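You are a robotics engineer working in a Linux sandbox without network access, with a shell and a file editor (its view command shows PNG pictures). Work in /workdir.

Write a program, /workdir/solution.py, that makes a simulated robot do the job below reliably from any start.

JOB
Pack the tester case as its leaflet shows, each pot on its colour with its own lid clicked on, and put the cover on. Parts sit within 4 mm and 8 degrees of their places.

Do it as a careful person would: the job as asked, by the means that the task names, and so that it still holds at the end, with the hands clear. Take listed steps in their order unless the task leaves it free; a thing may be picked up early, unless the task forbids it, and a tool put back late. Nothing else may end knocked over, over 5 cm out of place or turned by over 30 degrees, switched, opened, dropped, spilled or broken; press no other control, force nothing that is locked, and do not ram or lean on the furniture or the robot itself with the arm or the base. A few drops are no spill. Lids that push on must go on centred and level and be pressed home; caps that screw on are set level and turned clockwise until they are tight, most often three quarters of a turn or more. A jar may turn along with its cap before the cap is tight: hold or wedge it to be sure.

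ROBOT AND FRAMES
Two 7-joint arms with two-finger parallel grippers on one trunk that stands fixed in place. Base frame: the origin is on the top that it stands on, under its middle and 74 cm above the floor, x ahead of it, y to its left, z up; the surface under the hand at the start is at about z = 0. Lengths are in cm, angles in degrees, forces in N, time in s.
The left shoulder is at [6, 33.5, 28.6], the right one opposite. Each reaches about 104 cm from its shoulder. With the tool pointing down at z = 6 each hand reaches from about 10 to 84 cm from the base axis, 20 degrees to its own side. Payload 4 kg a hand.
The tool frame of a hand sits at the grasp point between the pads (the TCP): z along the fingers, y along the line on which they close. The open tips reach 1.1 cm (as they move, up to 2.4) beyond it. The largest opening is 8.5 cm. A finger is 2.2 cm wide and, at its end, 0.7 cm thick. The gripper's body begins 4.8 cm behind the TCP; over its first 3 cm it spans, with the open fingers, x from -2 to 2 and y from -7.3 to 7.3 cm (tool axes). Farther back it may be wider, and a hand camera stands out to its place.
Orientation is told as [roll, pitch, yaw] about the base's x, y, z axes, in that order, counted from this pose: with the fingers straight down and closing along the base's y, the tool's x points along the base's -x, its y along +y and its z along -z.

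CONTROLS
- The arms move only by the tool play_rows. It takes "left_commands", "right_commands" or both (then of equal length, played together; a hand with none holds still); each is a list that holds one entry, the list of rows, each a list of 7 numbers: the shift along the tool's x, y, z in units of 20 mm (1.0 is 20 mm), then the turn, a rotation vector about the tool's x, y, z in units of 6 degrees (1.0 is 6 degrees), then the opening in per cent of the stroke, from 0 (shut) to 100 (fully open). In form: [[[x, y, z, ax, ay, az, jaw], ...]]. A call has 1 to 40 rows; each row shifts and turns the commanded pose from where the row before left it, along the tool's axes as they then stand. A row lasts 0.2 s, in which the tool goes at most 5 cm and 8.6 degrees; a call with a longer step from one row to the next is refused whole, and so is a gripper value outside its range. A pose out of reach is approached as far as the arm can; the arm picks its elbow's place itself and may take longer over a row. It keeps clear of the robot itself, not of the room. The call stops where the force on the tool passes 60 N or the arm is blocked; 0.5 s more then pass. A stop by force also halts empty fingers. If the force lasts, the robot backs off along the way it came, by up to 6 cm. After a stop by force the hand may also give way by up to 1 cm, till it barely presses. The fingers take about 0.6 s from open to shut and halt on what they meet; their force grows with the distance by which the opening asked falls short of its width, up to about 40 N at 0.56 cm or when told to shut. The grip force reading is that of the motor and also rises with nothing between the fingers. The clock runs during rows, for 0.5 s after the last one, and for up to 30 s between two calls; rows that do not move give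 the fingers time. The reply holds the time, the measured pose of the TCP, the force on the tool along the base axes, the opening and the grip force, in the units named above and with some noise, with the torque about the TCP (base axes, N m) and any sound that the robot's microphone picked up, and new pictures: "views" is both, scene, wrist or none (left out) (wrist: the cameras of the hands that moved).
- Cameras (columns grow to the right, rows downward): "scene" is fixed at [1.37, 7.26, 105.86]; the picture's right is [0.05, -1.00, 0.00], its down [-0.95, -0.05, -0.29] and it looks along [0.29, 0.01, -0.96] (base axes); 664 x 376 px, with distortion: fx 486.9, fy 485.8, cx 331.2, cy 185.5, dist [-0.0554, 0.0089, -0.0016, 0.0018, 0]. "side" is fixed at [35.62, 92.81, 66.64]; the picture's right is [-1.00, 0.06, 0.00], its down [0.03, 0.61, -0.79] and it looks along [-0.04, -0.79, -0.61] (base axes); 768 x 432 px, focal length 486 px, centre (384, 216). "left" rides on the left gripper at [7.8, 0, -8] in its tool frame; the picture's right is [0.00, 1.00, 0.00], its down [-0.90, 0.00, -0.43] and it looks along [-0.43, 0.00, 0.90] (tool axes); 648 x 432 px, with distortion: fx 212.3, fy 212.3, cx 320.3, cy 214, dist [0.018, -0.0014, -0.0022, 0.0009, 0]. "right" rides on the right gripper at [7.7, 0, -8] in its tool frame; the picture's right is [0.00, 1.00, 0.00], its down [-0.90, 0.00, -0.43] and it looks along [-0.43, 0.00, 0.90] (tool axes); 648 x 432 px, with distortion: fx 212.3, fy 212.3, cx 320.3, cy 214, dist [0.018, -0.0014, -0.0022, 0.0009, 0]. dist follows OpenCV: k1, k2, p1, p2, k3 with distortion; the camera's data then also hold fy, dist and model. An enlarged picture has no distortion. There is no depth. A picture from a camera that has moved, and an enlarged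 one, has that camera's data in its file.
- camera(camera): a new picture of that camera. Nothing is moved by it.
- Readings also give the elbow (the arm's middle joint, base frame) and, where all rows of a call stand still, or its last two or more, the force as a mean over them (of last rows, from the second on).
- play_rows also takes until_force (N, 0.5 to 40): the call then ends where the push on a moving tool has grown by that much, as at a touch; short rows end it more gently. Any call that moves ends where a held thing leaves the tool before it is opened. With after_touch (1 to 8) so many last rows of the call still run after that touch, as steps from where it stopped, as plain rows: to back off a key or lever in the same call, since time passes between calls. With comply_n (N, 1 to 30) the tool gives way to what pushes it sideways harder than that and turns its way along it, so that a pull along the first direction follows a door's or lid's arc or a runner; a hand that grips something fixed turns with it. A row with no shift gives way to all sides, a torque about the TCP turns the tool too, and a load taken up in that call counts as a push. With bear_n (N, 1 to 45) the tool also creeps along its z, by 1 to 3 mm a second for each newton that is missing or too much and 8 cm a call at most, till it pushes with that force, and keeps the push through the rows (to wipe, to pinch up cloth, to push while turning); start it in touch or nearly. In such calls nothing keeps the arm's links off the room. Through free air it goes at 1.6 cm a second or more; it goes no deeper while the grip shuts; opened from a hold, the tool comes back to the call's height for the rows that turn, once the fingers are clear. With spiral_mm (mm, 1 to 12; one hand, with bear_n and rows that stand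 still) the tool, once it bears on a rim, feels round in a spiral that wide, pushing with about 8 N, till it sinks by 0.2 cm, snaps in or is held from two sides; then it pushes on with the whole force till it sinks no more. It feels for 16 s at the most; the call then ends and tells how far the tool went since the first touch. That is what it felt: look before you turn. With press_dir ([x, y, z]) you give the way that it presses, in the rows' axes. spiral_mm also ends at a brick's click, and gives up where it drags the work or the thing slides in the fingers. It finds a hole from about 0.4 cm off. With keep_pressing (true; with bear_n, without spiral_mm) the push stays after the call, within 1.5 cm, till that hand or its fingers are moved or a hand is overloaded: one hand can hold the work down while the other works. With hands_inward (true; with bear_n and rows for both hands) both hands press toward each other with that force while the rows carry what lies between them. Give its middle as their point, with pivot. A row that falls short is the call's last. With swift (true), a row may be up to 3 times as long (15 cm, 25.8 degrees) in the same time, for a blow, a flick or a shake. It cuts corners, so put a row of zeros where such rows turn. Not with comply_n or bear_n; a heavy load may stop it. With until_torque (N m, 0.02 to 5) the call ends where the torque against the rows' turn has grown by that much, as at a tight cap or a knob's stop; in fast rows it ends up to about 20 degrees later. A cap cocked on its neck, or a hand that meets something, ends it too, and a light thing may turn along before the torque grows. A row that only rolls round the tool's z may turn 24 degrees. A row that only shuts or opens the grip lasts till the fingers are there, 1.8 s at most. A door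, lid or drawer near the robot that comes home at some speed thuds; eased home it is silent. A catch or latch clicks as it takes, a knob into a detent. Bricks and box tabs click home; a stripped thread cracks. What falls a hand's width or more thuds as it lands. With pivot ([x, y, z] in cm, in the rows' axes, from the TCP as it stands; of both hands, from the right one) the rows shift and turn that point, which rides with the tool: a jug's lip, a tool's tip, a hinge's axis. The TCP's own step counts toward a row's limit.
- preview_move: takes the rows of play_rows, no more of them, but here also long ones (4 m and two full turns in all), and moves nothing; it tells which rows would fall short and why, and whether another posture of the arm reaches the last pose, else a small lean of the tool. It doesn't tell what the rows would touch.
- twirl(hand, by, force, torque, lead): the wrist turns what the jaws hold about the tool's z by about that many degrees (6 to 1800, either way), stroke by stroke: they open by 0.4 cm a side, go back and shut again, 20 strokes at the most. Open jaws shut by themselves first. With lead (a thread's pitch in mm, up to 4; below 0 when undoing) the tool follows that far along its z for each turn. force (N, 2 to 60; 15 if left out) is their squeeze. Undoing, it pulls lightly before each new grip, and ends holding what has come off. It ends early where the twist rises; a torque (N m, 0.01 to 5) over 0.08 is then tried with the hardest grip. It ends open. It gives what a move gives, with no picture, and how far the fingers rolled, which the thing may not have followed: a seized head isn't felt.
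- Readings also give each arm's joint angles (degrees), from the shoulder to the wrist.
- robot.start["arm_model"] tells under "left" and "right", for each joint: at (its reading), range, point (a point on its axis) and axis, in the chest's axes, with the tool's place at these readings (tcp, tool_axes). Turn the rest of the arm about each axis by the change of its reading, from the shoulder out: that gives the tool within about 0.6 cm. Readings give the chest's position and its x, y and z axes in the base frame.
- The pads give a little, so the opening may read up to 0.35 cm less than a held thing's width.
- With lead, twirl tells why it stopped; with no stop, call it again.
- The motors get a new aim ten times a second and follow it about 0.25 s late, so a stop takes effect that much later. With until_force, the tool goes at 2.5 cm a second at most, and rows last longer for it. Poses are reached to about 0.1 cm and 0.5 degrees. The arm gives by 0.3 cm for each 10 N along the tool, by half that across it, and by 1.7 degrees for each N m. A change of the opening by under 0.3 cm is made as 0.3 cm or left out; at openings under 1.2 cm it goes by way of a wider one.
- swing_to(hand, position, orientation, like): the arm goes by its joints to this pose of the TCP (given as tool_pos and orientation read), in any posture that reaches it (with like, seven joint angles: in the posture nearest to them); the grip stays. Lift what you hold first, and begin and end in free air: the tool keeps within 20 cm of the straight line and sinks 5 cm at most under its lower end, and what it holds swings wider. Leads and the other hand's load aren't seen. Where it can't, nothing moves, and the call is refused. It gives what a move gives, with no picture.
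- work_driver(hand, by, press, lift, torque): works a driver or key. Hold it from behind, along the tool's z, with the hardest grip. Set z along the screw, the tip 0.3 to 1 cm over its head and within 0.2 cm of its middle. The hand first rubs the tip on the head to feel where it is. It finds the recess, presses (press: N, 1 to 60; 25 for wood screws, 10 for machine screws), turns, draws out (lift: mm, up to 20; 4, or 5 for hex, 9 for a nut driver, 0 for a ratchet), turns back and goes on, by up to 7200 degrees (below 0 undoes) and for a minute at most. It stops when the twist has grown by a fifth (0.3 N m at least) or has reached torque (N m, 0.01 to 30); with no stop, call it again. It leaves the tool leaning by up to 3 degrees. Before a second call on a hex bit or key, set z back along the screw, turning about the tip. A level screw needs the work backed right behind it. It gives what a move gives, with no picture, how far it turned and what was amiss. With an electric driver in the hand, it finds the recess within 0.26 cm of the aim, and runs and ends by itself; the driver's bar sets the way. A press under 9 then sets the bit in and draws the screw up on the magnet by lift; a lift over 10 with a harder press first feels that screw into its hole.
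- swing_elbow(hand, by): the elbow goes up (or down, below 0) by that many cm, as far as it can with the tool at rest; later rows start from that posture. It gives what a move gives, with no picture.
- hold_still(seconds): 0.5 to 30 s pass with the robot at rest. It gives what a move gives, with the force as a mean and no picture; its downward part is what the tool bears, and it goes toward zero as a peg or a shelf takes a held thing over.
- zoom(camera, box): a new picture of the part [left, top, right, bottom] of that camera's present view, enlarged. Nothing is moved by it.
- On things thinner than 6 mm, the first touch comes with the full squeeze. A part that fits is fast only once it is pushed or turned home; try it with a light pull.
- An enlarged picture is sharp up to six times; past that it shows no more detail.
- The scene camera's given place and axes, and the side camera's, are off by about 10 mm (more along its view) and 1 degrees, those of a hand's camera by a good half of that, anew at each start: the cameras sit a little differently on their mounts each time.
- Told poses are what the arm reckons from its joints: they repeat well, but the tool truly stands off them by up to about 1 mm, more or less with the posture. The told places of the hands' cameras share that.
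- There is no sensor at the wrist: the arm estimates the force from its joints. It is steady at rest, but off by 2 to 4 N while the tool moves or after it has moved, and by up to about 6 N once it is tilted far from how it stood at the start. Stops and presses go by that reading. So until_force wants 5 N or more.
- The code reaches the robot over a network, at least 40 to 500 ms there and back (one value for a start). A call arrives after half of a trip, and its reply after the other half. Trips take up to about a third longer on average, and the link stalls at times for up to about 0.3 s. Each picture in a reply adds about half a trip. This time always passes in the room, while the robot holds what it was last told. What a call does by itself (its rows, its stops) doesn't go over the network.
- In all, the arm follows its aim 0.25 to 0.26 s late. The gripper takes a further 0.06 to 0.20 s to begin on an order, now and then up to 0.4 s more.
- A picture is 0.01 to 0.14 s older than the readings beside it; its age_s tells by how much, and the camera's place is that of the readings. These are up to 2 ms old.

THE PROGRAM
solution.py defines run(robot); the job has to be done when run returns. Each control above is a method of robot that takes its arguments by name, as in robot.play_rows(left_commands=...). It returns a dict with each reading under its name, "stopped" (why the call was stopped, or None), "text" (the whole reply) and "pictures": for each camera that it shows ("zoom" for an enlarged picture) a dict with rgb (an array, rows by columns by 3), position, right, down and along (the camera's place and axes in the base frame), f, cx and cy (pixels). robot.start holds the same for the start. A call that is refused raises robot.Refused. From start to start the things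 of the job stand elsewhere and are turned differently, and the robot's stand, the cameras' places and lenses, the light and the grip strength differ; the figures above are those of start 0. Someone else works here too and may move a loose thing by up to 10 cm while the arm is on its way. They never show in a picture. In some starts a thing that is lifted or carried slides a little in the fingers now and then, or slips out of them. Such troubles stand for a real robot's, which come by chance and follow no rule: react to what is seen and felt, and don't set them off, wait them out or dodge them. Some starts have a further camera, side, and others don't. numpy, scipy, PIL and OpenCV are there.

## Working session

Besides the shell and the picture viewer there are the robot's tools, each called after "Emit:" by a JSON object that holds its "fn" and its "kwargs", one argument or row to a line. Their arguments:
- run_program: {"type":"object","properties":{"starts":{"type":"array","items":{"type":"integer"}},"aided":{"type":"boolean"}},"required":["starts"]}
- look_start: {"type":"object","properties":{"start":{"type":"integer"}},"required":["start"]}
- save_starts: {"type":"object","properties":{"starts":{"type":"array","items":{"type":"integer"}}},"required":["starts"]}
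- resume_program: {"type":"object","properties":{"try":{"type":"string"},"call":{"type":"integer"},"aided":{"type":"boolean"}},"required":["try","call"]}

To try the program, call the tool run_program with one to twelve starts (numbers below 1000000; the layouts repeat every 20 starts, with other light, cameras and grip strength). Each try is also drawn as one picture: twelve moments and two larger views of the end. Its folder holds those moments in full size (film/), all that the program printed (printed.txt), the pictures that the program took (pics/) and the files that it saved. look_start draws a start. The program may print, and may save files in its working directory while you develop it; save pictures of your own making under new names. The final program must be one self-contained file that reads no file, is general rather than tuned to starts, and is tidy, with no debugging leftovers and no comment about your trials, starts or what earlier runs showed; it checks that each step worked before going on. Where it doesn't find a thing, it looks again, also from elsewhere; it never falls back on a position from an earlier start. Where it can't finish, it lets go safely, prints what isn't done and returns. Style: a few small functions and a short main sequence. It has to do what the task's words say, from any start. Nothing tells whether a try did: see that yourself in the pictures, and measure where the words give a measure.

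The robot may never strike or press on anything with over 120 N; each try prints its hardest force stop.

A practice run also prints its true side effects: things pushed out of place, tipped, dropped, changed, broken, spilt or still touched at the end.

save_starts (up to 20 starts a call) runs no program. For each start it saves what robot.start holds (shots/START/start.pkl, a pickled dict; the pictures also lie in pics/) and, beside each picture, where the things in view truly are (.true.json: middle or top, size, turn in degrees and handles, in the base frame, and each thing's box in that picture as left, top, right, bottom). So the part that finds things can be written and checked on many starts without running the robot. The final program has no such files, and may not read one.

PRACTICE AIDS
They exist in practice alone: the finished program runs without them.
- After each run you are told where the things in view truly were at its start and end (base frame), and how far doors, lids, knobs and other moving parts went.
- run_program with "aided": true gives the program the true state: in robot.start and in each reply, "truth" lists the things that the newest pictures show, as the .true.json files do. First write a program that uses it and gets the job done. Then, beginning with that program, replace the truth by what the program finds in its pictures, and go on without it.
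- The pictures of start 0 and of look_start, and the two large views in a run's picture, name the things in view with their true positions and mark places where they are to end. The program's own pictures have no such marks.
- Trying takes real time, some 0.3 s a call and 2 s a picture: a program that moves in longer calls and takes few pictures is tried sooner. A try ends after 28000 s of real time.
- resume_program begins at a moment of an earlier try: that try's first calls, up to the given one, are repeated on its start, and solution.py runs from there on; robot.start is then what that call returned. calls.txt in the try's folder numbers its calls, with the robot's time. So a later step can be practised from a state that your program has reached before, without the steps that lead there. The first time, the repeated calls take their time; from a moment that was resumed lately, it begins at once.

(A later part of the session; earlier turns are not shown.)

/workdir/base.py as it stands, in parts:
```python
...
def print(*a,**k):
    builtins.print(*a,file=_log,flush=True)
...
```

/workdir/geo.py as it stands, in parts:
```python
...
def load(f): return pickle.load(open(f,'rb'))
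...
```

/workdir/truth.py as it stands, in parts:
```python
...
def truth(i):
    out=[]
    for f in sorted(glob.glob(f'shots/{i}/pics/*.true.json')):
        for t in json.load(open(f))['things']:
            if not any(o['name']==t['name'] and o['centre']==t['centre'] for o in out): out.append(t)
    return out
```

View /workdir/tmp/m.png

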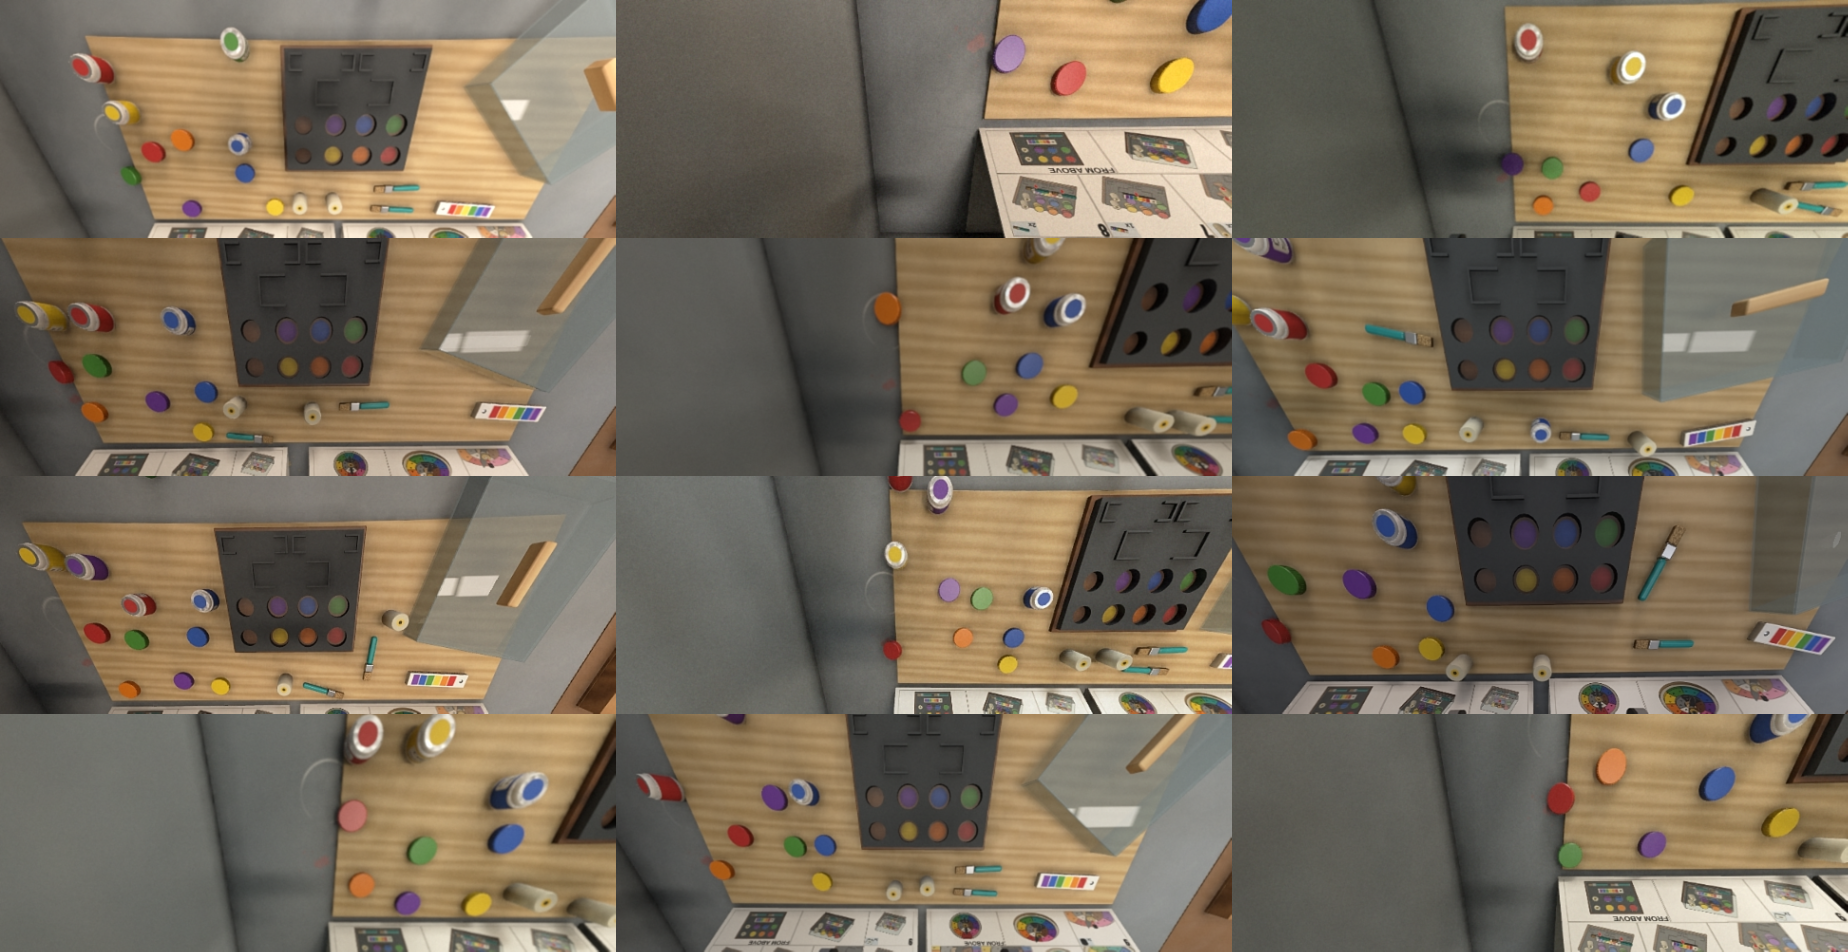

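```bash
cd /workdir; ls; cat geo.py kin.py mont.py truth.py
```

```text
base.py
col.py
fitcase.py
geo.py
kin.py
mont.py
pics
prof.py
runs
shots
solution.py
start0
tmp
truth.py
import numpy as np, cv2, pickle
from scipy.spatial.transform import Rotation as Rot
from scipy.optimize import least_squares
from scipy.ndimage import map_coordinates, gaussian_filter
def load(f): return pickle.load(open(f,'rb'))
def campose(pic,cal=np.zeros(6)):
    R=np.stack([pic['right'],pic['down'],pic['along']],1)
    u,_,vt=np.linalg.svd(R); R=u@vt
    return pic['position']+R@cal[:3], R@Rot.from_rotvec(cal[3:6]).as_matrix()
def proj(pic,P,cal=np.zeros(6)):
    p,R=campose(pic,cal); d=(np.asarray(P)-p)@R
    x=d[...,0]/d[...,2]; y=d[...,1]/d[...,2]
    if 'dist' in pic:
        k1,k2,p1,p2,k3=pic['dist']; r2=x*x+y*y; k=1+k1*r2+k2*r2*r2
        x,y=x*k+2*p1*x*y+p2*(r2+2*x*x),y*k+p1*(r2+2*y*y)+2*p2*x*y
    s=1+(cal[6] if len(cal)>6 else 0)
    return np.stack([pic['cx']+pic['f']*x*s,pic['cy']+pic.get('fy',pic['f'])*y*s],-1)
def rect(pic,c,half,z,res=40,cal=np.zeros(6)):
    a=np.arange(-half[0],half[0],1/res); b=np.arange(-half[1],half[1],1/res)
    X,Y=np.meshgrid(c[0]-a,c[1]-b,indexing='ij')
    uv=proj(pic,np.stack([X,Y,0*X+z],-1),cal).astype(np.float32)
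    return cv2.remap(pic['rgb'][...,::-1].copy(),uv[...,0],uv[...,1],cv2.INTER_CUBIC)
import numpy as np, pickle
from scipy.spatial.transform import Rotation as Rot
DOWN=np.diag([-1.,1,-1])
def rot(o): return Rot.from_euler('xyz',o,degrees=True).as_matrix()@DOWN
S=pickle.load(open('shots/0/start.pkl','rb'))
def fk(h,q):
    m=S['arm_model'][h]; R=np.eye(3); t=np.array(S['chest position'],float); P=[];A=[]
    for a,p,q0,qi in zip(np.array(m['axis']),np.array(m['point']),m['at'],q):
        P.append(R@p+t); A.append(R@a)
        Q=Rot.from_rotvec(a*np.radians(qi-q0)).as_matrix()
        t=t+R@(p-Q@p); R=R@Q
    return R@m['tcp']+t,R@np.array(m['tool_axes']).T,np.array(P),np.array(A)
def track(h,q,p1,R1,n=30,W=np.ones(7),null=None):
    q=np.array(q,float); p0,R0,_,_=fk(h,q); rv=Rot.from_matrix(R0.T@R1).as_rotvec()
    for i in range(1,n+1):
        p=p0+(p1-p0)*i/n; R=R0@Rot.from_rotvec(rv*i/n).as_matrix()
        for _ in range(2):
            pc,Rc,P,A=fk(h,q); J=np.vstack([np.cross(A,pc-P).T/100,A.T])
            e=np.r_[(p-pc)/100,Rot.from_matrix(R@Rc.T).as_rotvec()]
            Ji=(J*W).T@np.linalg.inv((J*W)@J.T+1e-6*np.eye(6))
            dq=Ji@e
            if null: dq+=(np.eye(7)-Ji@J)@null(np.radians(q))
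            q+=np.degrees(dq)
    return q
if __name__=='__main__':
    np.set_printoptions(precision=1,suppress=True)
    Q=[S['left_joint angles'],[5.1,51.5,-28.4,69.3,5.4,94.6,149.0],[0.0,17.4,-23.8,113.2,-2.7,55.5,118.4],[-35.2,16.7,-11.6,133.2,-37.0,52.2,142.5],[24.3,6.6,-13.0,123.1,1.9,50.6,6.4],[4.9,-13.2,-66.8,137.5,17.8,41.2,-84.6],[-3.2,16.7,-39.3,110.5,2.5,62.1,-56.5],[-1.8,25.5,-64.2,109.3,29.0,71.2,15.6],[-55.0,40.7,-97.8,99.0,21.0,82.5,74.8]]
    for a,b in zip(Q,Q[1:]):
        p,R,P,_=fk('left',b); q=track('left',a,p,R)
        print(np.array(b),q-b,fk('left',q)[2][3]-P[3])
    a=S['right_joint angles']
    for b in ([-17.8,1.3,-33.3,107.1,0.8,71.8,74.0],[7.0,17.2,-44.1,100.2,32.3,57.3,116.2]):
        p,R,P,_=fk('right',b); q=track('right',a,p,R); print(np.array(b),q-b,fk('right',q)[2][3]-P[3])
import sys, cv2, numpy as np
def mont(files, cols, out, scale=1.0, labels=None):
    ims=[cv2.imread(f) if isinstance(f,str) else f for f in files]
    ims=[cv2.resize(i,None,fx=scale,fy=scale,interpolation=cv2.INTER_CUBIC if scale>1 else cv2.INTER_AREA) for i in ims]
    h=max(i.shape[0] for i in ims); w=max(i.shape[1] for i in ims)
    rows=(len(ims)+cols-1)//cols
    M=np.zeros((rows*h,cols*w,3),np.uint8)
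    for k,i in enumerate(ims):
        i=i.copy()
        if labels: cv2.putText(i,str(labels[k]),(5,20),0,0.6,(0,255,255),2)
        M[k//cols*h:k//cols*h+i.shape[0],k%cols*w:k%cols*w+i.shape[1]]=i
    cv2.imwrite(out,M)
if __name__=='__main__':
    mont(sys.argv[4:],int(sys.argv[2]),sys.argv[1],float(sys.argv[3]),[f.split('/')[-1] for f in sys.argv[4:]])
import json,glob
def truth(i):
    out=[]
    for f in sorted(glob.glob(f'shots/{i}/pics/*.true.json')):
        for t in json.load(open(f))['things']:
            if not any(o['name']==t['name'] and o['centre']==t['centre'] for o in out): out.append(t)
    return out
```

```bash
cd /workdir; cat fitcase.py base.py; ls runs runs/003_start0 runs/004_start0 runs/005_start0
```

```text
from geo import *
from mont import *
pics=[load(f'runs/003_start0/z{i}.pkl') for i in range(8)]
for p in pics: p['L']=gaussian_filter(p['rgb'].astype(float)/80,(0.7,0.7,0))
def find(pic,uv,n,reach):
    s=np.arange(-reach,reach+.01,.25)
    q=uv[:,None]+s[None,:,None]*n[:,None]
    v=np.stack([map_coordinates(pic['L'][...,c],[q[...,1],q[...,0]],order=1,mode='nearest') for c in range(3)],-1)
    g=np.linalg.norm(v[:,4:]-v[:,:-4],axis=-1); s=s[2:-2]
    k=np.argmax(g*np.exp(-(s/reach)**2/2),1); i=np.arange(len(k)); k=np.clip(k,1,len(s)-2)
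    a,b,c=g[i,k-1],g[i,k],g[i,k+1]
    off=s[k]+.25*np.clip(.5*(a-c)/(a-2*b+c-1e-9),-1,1)
    h,w=pic['L'].shape[:2]
    ok=(b>.05)&(uv[:,0]>5)&(uv[:,0]<w-5)&(uv[:,1]>5)&(uv[:,1]<h-5)
    return uv+off[:,None]*n,ok
def circ(x,y,z,r,n=40):
    a=np.arange(n)*2*np.pi/n
    return np.stack([x+r*np.cos(a),y+r*np.sin(a),z+0*a],1),np.stack([-np.sin(a),np.cos(a),0*a],1)
def line(a,b,n=30):
    a,b=np.array(a,float),np.array(b,float); t=(np.arange(n)+.5)/n
    return a+t[:,None]*(b-a),np.tile((b-a)/np.linalg.norm(b-a),(n,1))
names='cx cy yaw zt hx hy r1 r2 zf rd x1 x2 y1 y2 y3 y4'.split()
def model(m,cam):
    cx,cy,yaw,zt,hx,hy,r1,r2,zf,rd,x1,x2,*ys=m
    C=[]
    for x in (x1,x2):
        for j,y in enumerate(ys):
            C.append(circ(x,y,zt,r1 if j<3 else r2))
            if j<3: C.append(circ(x,y,zf,rd))
    for s in (1,-1): C+=[line([s*hx,-hy,zt],[s*hx,hy,zt]),line([-hx,s*hy,zt],[hx,s*hy,zt])]
    R=Rot.from_euler('z',yaw).as_matrix()
    return np.vstack([c[0] for c in C])@R.T+[cx,cy,0],np.vstack([c[1] for c in C])@R.T
def blobs(pic):
    hsv=cv2.cvtColor(cv2.GaussianBlur(pic['rgb'],(0,0),1.5),cv2.COLOR_RGB2HSV)
    return hsv
if __name__=='__main__':
    m=np.array([31.7,15.2,0.01,3.3,9.5,11.3,1.85,1.55,2.0,1.45,6.7,1.4,8.4,3,-2.4,-8.1]); cal=np.zeros(7)
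    # rough start from a search over the mount's shift
    best=None
    for p in pics: p['G']=gaussian_filter(np.linalg.norm(np.hypot(*np.gradient(p['L'],axis=(0,1))),axis=-1).clip(0,.1),2)
    def score(x):
        mm=m.copy(); mm[:4]=x[6:]; P,_=model(mm,None); t=0
        for p in pics:
            uv=proj(p,P,x[:6]); t+=map_coordinates(p['G'],[uv[:,1],uv[:,0]],order=1).mean()
        return -t
    from scipy.optimize import differential_evolution
    r=differential_evolution(score,[(-1,1)]*3+[(-.02,.02)]*3+[(31,32.3),(14.6,15.8),(-.02,.04),(2.8,3.8)],maxiter=60,popsize=8,seed=0,polish=False)
    print(r.x.round(3),r.fun); cal[:6]=r.x[:6]; m[:4]=r.x[6:]
    for reach in (6,5,4,3,2.5,2,2,2,2,2,1.5,1.5,1.5):
        P,T=model(m,None); obs=[]
        for p in pics:
            uv=proj(p,P,cal); t=proj(p,P+.01*T,cal)-uv; t/=np.linalg.norm(t,axis=1)[:,None]; n=t[:,::-1]*[1,-1]
            q,ok=find(p,uv,n,reach); obs.append((q,n,ok))
        def res(x):
            P,_=model(x[7:],None)
            return np.concatenate([((proj(p,P,x[:7])-q)*n).sum(1)[ok] for p,(q,n,ok) in zip(pics,obs)])
        r=least_squares(res,np.r_[cal,m],loss='cauchy',f_scale=reach/5,x_scale='jac'); cal,m=r.x[:7],r.x[7:]
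        print(reach,np.median(abs(r.fun)),cal.round(4))
    print(dict(zip(names,m.round(3).tolist())))
    pickle.dump((cal,m),open('tmp/cal0.pkl','wb'))
    for p,(q,n,ok) in zip(pics,obs):
        P,_=model(m,None); e=((proj(p,P,cal)-q)*n).sum(1)[ok]; sh=np.linalg.lstsq(n[ok][abs(e)<1],e[abs(e)<1],rcond=None)[0]
        print(np.median(abs(e)).round(2),sh.round(2),p['f'])
import numpy as np, cv2, pickle
from scipy.spatial.transform import Rotation as Rot
DOWN=np.diag([-1.,1,-1])
def rot(o): return Rot.from_euler('xyz',o,degrees=True).as_matrix()@DOWN
class Arm:
    def __init__(s,robot,h):
        s.robot,s.h=robot,h; s.r=robot.start; s.sync(); s.jaw=100
    def sync(s):
        s.p=np.array(s.r[s.h+'_tool_pos'],float); s.R=rot(s.r[s.h+'_orientation'])
    def rows(s,p,R,jaw,step=4.5,astep=8):
        p=np.array(p,float)
        rv=Rot.from_matrix(s.R.T@R).as_rotvec()
        n=int(max(1,np.ceil(np.linalg.norm(p-s.p)/step),np.ceil(np.degrees(np.linalg.norm(rv))/astep)))
        out=[];d=(p-s.p)/n
        for i in range(n):
            out.append([*map(float,s.R.T@d/2),*map(float,np.degrees(rv)/n/6),float(jaw)])
            s.R=s.R@Rot.from_rotvec(rv/n).as_matrix()
        s.p=p
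        return out
    def go(s,p=None,o=None,jaw=None,step=4.5,still=0,**k):
        if jaw is not None: s.jaw=jaw
        R=s.R if o is None else (rot(o) if len(np.shape(o))==1 else o)
        rows=s.rows(s.p if p is None else p,R,s.jaw,step)+[[0,0,0,0,0,0,s.jaw]]*still
        while rows:
            s.r=s.robot.play_rows(**{s.h+'_commands':[rows[:40]]},**k); rows=rows[40:]
        if s.r['stopped']: s.sync()
        return s.r
    def show(s,t=''):
        r=s.r;h=s.h
        print(t,r['time_s'],r[h+'_tool_pos'],r[h+'_orientation'],'F',r[h+'_wrist_force'],'T',r[h+'_wrist_torque'],'gap',r[h+'_finger_gap'],r[h+'_grip_force'],r['stopped'],{k:v for k,v in r.items() if 'sound' in k})
def save(name,pic):
    cv2.imwrite(name+'.png',pic['rgb'][...,::-1]); pickle.dump(pic,open(name+'.pkl','wb'))
import builtins
_log=open('log.txt','w')
def print(*a,**k):
    builtins.print(*a,file=_log,flush=True)
def project(pic,P):
    d=np.atleast_2d(P)-pic['position']
    x,y,z=d@pic['right'],d@pic['down'],d@pic['along']
    return np.stack([pic['cx']+pic['f']*x/z,pic['cy']+pic['f']*y/z],-1)
def aim(A,target,o,dist,**k):
    R=rot(o); along=R@np.array([-0.43,0,0.9026]); up=R@np.array([0.9026,0,0.43])
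    d=along*np.cos(.25)+up*np.sin(.25)
    cam=np.array(target)-d*dist
    return A.go(cam-R@np.array([7.8,0,-8]),o,still=2,views='wrist',**k)
def zoomat(A,P,half,name):
    pic=A.r['pictures'][A.h]; u,v=project(pic,P)[0]
    z=A.robot.zoom(camera=A.h,box=[int(max(0,u-half*1.5)),int(max(0,v-half)),int(min(648,u+half*1.5)),int(min(432,v+half))])
    save(name,z['pictures']['zoom'])
runs:
002_start0
003_start0
004_start0
005_start0
006_start0
006_start20
007_start0

runs/003_start0:
calls.txt
film
film.png
log.txt
o0.pkl
o0.png
o1.pkl
o1.png
o2.pkl
o2.png
o3.pkl
o3.png
o4.pkl
o4.png
o5.pkl
o5.png
o6.pkl
o6.png
oz0.pkl
oz0.png
oz1.pkl
oz1.png
oz2.pkl
oz2.png
oz3.pkl
oz3.png
oz4.pkl
oz4.png
oz5.pkl
oz5.png
oz6.pkl
oz6.png
pics
printed.txt
solution.py
v0.pkl
v0.png
v1.pkl
v1.png
v2.pkl
v2.png
v3.pkl
v3.png
v4.pkl
v4.png
v5.pkl
v5.png
v6.pkl
v6.png
v7.pkl
v7.png
z0.pkl
z0.png
z1.pkl
z1.png
z2.pkl
z2.png
z3.pkl
z3.png
z4.pkl
z4.png
z5.pkl
z5.png
z6.pkl
z6.png
z7.pkl
z7.png

runs/004_start0:
calls.txt
film
film.png
h0.pkl
h0.png
h1.pkl
h1.png
h2.pkl
h2.png
hz0.pkl
hz0.png
hz1.pkl
hz1.png
hz2.pkl
hz2.png
log.txt
o0.pkl
o0.png
o1.pkl
o1.png
o2.pkl
o2.png
o3.pkl
o3.png
o4.pkl
o4.png
o5.pkl
o5.png
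o6.pkl
o6.png
o7.pkl
o7.png
oz0.pkl
oz0.png
oz1.pkl
oz1.png
oz2.pkl
oz2.png
oz3.pkl
oz3.png
oz4.pkl
oz4.png
oz5.pkl
oz5.png
oz6.pkl
oz6.png
oz7.pkl
oz7.png
pics
printed.txt
solution.py

runs/005_start0:
brush.pkl
brush.png
brushhand.pkl
brushhand.png
calls.txt
cover.pkl
cover.png
coverhand.pkl
coverhand.png
film
film.png
g1.pkl
g1.png
g2.pkl
g2.png
hz2.pkl
hz2.png
hz3.pkl
hz3.png
lid.pkl
lid.png
lidhand.pkl
lidhand.png
log.txt
pics
pot.pkl
pot.png
printed.txt
roller.pkl
roller.png
rollerhand.pkl
rollerhand.png
solution.py
swatch.pkl
swatch.png
swatchhand.pkl
swatchhand.png
```

View /workdir/start0/pics/000_scene.png

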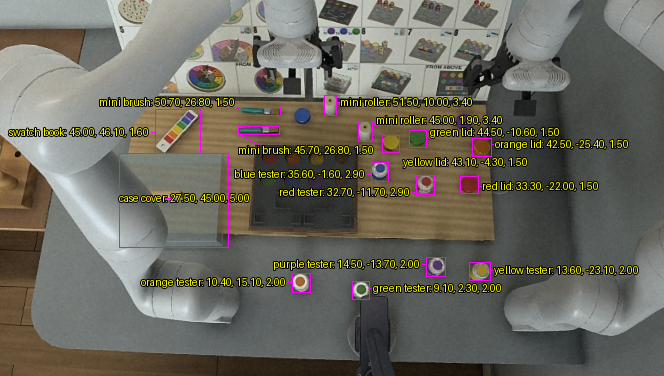

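```bash
cd /workdir; python mont.py tmp/m.png 3 1 runs/003_start0/v0.png runs/003_start0/z0.png runs/003_start0/z3.png runs/005_start0/lidhand.png runs/005_start0/brushhand.png runs/005_start0/coverhand.png; cat shots/0/pics/000_left.json; python - <<'E'
from truth import *
import pickle
for t in truth(0): print(t)
S=pickle.load(open('shots/0/start.pkl','rb'))
print({k:(v if k not in('pictures','text') else None) for k,v in S.items()})
print({k:(v if k!='rgb' else v.shape) for k,v in S['pictures']['left'].items()})
E
```

```text
{"position": [35.8, 14.47, 39.98], "right": [0.0008, 1.0, 0.0005], "down": [0.9024, -0.001, 0.4307], "along": [0.4307, 0.0, -0.9024], "f": 212.3, "cx": 320.3, "cy": 214.0, "fy": 212.3, "dist": [0.018, -0.0014, -0.0022, 0.0009, 0], "model": "radial", "age_s": 0.097}{'name': 'red tester', 'centre': [32.7, -11.7, 2.9], 'size': [3.6, 3.6, 4.0], 'yaw': -72.0, 'tilt': 0, 'foot_top_z': [0.9, 4.9], 'box': [116, 65, 160, 97]}
{'name': 'orange tester', 'centre': [10.4, 15.1, 2.0], 'size': [3.6, 3.6, 4.0], 'yaw': -40.0, 'tilt': 0, 'foot_top_z': [0.0, 4.0]}
{'name': 'yellow tester', 'centre': [13.6, -23.1, 2.0], 'size': [3.6, 3.6, 4.0], 'yaw': -15.0, 'tilt': 0, 'foot_top_z': [0.0, 4.0]}
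{'name': 'green tester', 'centre': [9.1, 2.3, 2.0], 'size': [3.6, 3.6, 4.0], 'yaw': 30.0, 'tilt': 0, 'foot_top_z': [0.0, 4.0]}
{'name': 'blue tester', 'centre': [35.6, -1.6, 2.9], 'size': [3.6, 3.6, 4.0], 'yaw': 72.0, 'tilt': 0, 'foot_top_z': [0.9, 4.9], 'box': [196, 90, 229, 118]}
{'name': 'purple tester', 'centre': [14.5, -13.7, 2.0], 'size': [3.6, 3.6, 4.0], 'yaw': -28.0, 'tilt': 0, 'foot_top_z': [0.0, 4.0]}
{'name': 'mini roller', 'centre': [51.5, 10.0, 3.4], 'size': [3.0, 3.0, 5.0], 'yaw': 137.0, 'tilt': 0, 'foot_top_z': [0.9, 5.9], 'box': [284, 189, 302, 213]}
{'name': 'mini brush', 'centre': [45.7, 26.8, 1.5], 'size': [9.5, 1.6, 1.2], 'yaw': -88.0, 'tilt': 0, 'foot_top_z': [0.9, 2.1], 'box': [358, 161, 411, 172]}
{'name': 'mini roller', 'centre': [45.0, 1.9, 3.4], 'size': [3.0, 3.0, 5.0], 'yaw': -4.0, 'tilt': 0, 'foot_top_z': [0.9, 5.9], 'box': [231, 155, 257, 178]}
{'name': 'mini brush', 'centre': [50.7, 26.8, 1.5], 'size': [9.5, 1.6, 1.2], 'yaw': -93.0, 'tilt': 0, 'foot_top_z': [0.9, 2.1], 'box': [356, 187, 406, 196]}
{'name': 'swatch book', 'centre': [45.0, 46.1, 1.6], 'size': [12.0, 3.0, 1.4], 'yaw': -36.0, 'tilt': 0, 'foot_top_z': [0.9, 2.3], 'box': [458, 126, 531, 191]}
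{'name': 'case cover', 'centre': [27.5, 45.0, 5.0], 'size': [23.5, 19.9, 8.2], 'yaw': 92.0, 'tilt': 0, 'foot_top_z': [0.9, 9.1], 'box': [429, -15, 659, 119]}
{'name': 'red lid', 'centre': [33.3, -22.0, 1.5], 'size': [3.8, 3.8, 1.2], 'yaw': -25.0, 'tilt': 0, 'foot_top_z': [0.9, 2.1], 'box': [60, 71, 96, 101]}
{'name': 'orange lid', 'centre': [42.5, -25.4, 1.5], 'size': [3.8, 3.8, 1.2], 'yaw': -161.0, 'tilt': 0, 'foot_top_z': [0.9, 2.1], 'box': [70, 137, 101, 161]}
{'name': 'yellow lid', 'centre': [43.1, -4.3, 1.5], 'size': [3.8, 3.8, 1.2], 'yaw': -92.0, 'tilt': 0, 'foot_top_z': [0.9, 2.1], 'box': [198, 141, 223, 164]}
{'name': 'green lid', 'centre': [44.5, -10.6, 1.5], 'size': [3.8, 3.8, 1.2], 'yaw': 51.0, 'tilt': 0, 'foot_top_z': [0.9, 2.1], 'box': [164, 149, 190, 172]}
{'stopped': None, 'text': None, 'time_s': 0.0, 'left_tool_pos': [43.65, 14.42, 32.04], 'left_orientation': [0.0, 0.0, 0.0], 'left_wrist_force': [0.0, 0.0, 0.0], 'left_wrist_torque': [0.0, 0.0, 0.0], 'left_finger_gap': 8.51, 'left_grip_force': 0.1, 'left_joint angles': [4.0, 18.0, -30.5, 85.1, 9.2, 79.3, 145.0], 'left_elbow': [18.73, 32.71, 68.71], 'right_tool_pos': [41.25, -20.31, 31.15], 'right_orientation': [0.0, 0.0, 0.0], 'right_wrist_force': [0.0, 0.0, 0.0], 'right_wrist_torque': [0.0, 0.0, 0.0], 'right_finger_gap': 8.51, 'right_grip_force': 0.1, 'right_joint angles': [-17.4, 14.5, -46.9, 93.9, 10.8, 76.2, 148.9], 'right_elbow': [15.4, -36.69, 69.4], 'chest position': [0.02, 0.02, 28.58], 'chest axes': [[1.0, 0.0, 0.0], [0.0, 1.0, 0.0], [0.0, 0.0, 1.0]], 'pictures': None, 'arm_model': {'left': {'at': [4.04, 18.01, -30.51, 85.13, 9.17, 79.35, 145.0], 'range': [[-175.0, 175.0], [-126.0, 126.0], [-175.0, 175.0], [2.0, 145.0], [-175.0, 175.0], [-117.0, 117.0], [-175.0, 175.0]], 'point': [[6.0, 33.0, -12.83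], [6.04, 33.54, 0.0], [12.57, 33.71, 20.01], [18.71, 32.73, 40.12], [35.14, 20.45, 36.37], [43.66, 14.46, 34.42], [43.65, 14.44, 17.67]], 'axis': [[0.0, 0.0, -1.0], [0.0704, 0.9975, 0.0], [0.3084, -0.0218, 0.951], [0.5423, 0.8254, -0.1569], [0.805, -0.5639, -0.1846], [0.5737, 0.8191, -0.0003], [0.0001, -0.0004, -1.0]], 'slides': [False, False, False, False, False, False, False], 'tcp': [43.65, 14.44, 3.47], 'tool_axes': [[-1.0, 0.0002, -0.0001], [0.0002, 1.0, -0.0004], [0.0001, -0.0004, -1.0]]}, 'right': {'at': [-17.44, 14.49, -46.9, 93.94, 10.83, 76.23, 148.9], 'range': [[-175.0, 175.0], [-126.0, 126.0], [-175.0, 175.0], [2.0, 145.0], [-175.0, 175.0], [-117.0, 117.0], [-175.0, 175.0]], 'point': [[6.0, -33.0, -12.83], [5.84, -33.51, 0.0], [10.67, -35.7, 20.37], [15.39, -36.73, 40.86], [32.42, -25.71, 36.03], [41.22, -20.37, 33.52], [41.23, -20.34, 16.78]], 'axis': [[0.0, 0.0, 1.0], [0.2998, 0.954, 0.0], [-0.2387, 0.075, -0.9682], [-0.4696, 0.8637, 0.1827], [-0.8316, -0.5023, 0.2371], [-0.517, 0.856, 0.0002], [-0.0008, -0.0007, 1.0]], 'slides': [False, False, False, False, False, False, False], 'tcp': [41.24, -20.33, 2.57], 'tool_axes': [[-1.0, -0.0005, -0.0008], [-0.0005, 1.0, 0.0007], [0.0008, 0.0007, -1.0]]}}}
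{'position': array([35.8 , 14.47, 39.98]), 'right': array([8.e-04, 1.e+00, 5.e-04]), 'down': array([ 0.9024, -0.001 ,  0.4307]), 'along': array([ 0.4307,  0.    , -0.9024]), 'f': 212.3, 'cx': 320.3, 'cy': 214.0, 'fy': 212.3, 'dist': array([ 0.018 , -0.0014, -0.0022,  0.0009,  0.    ]), 'model': 'radial', 'age_s': 0.097, 'rgb': (432, 648, 3)}
```

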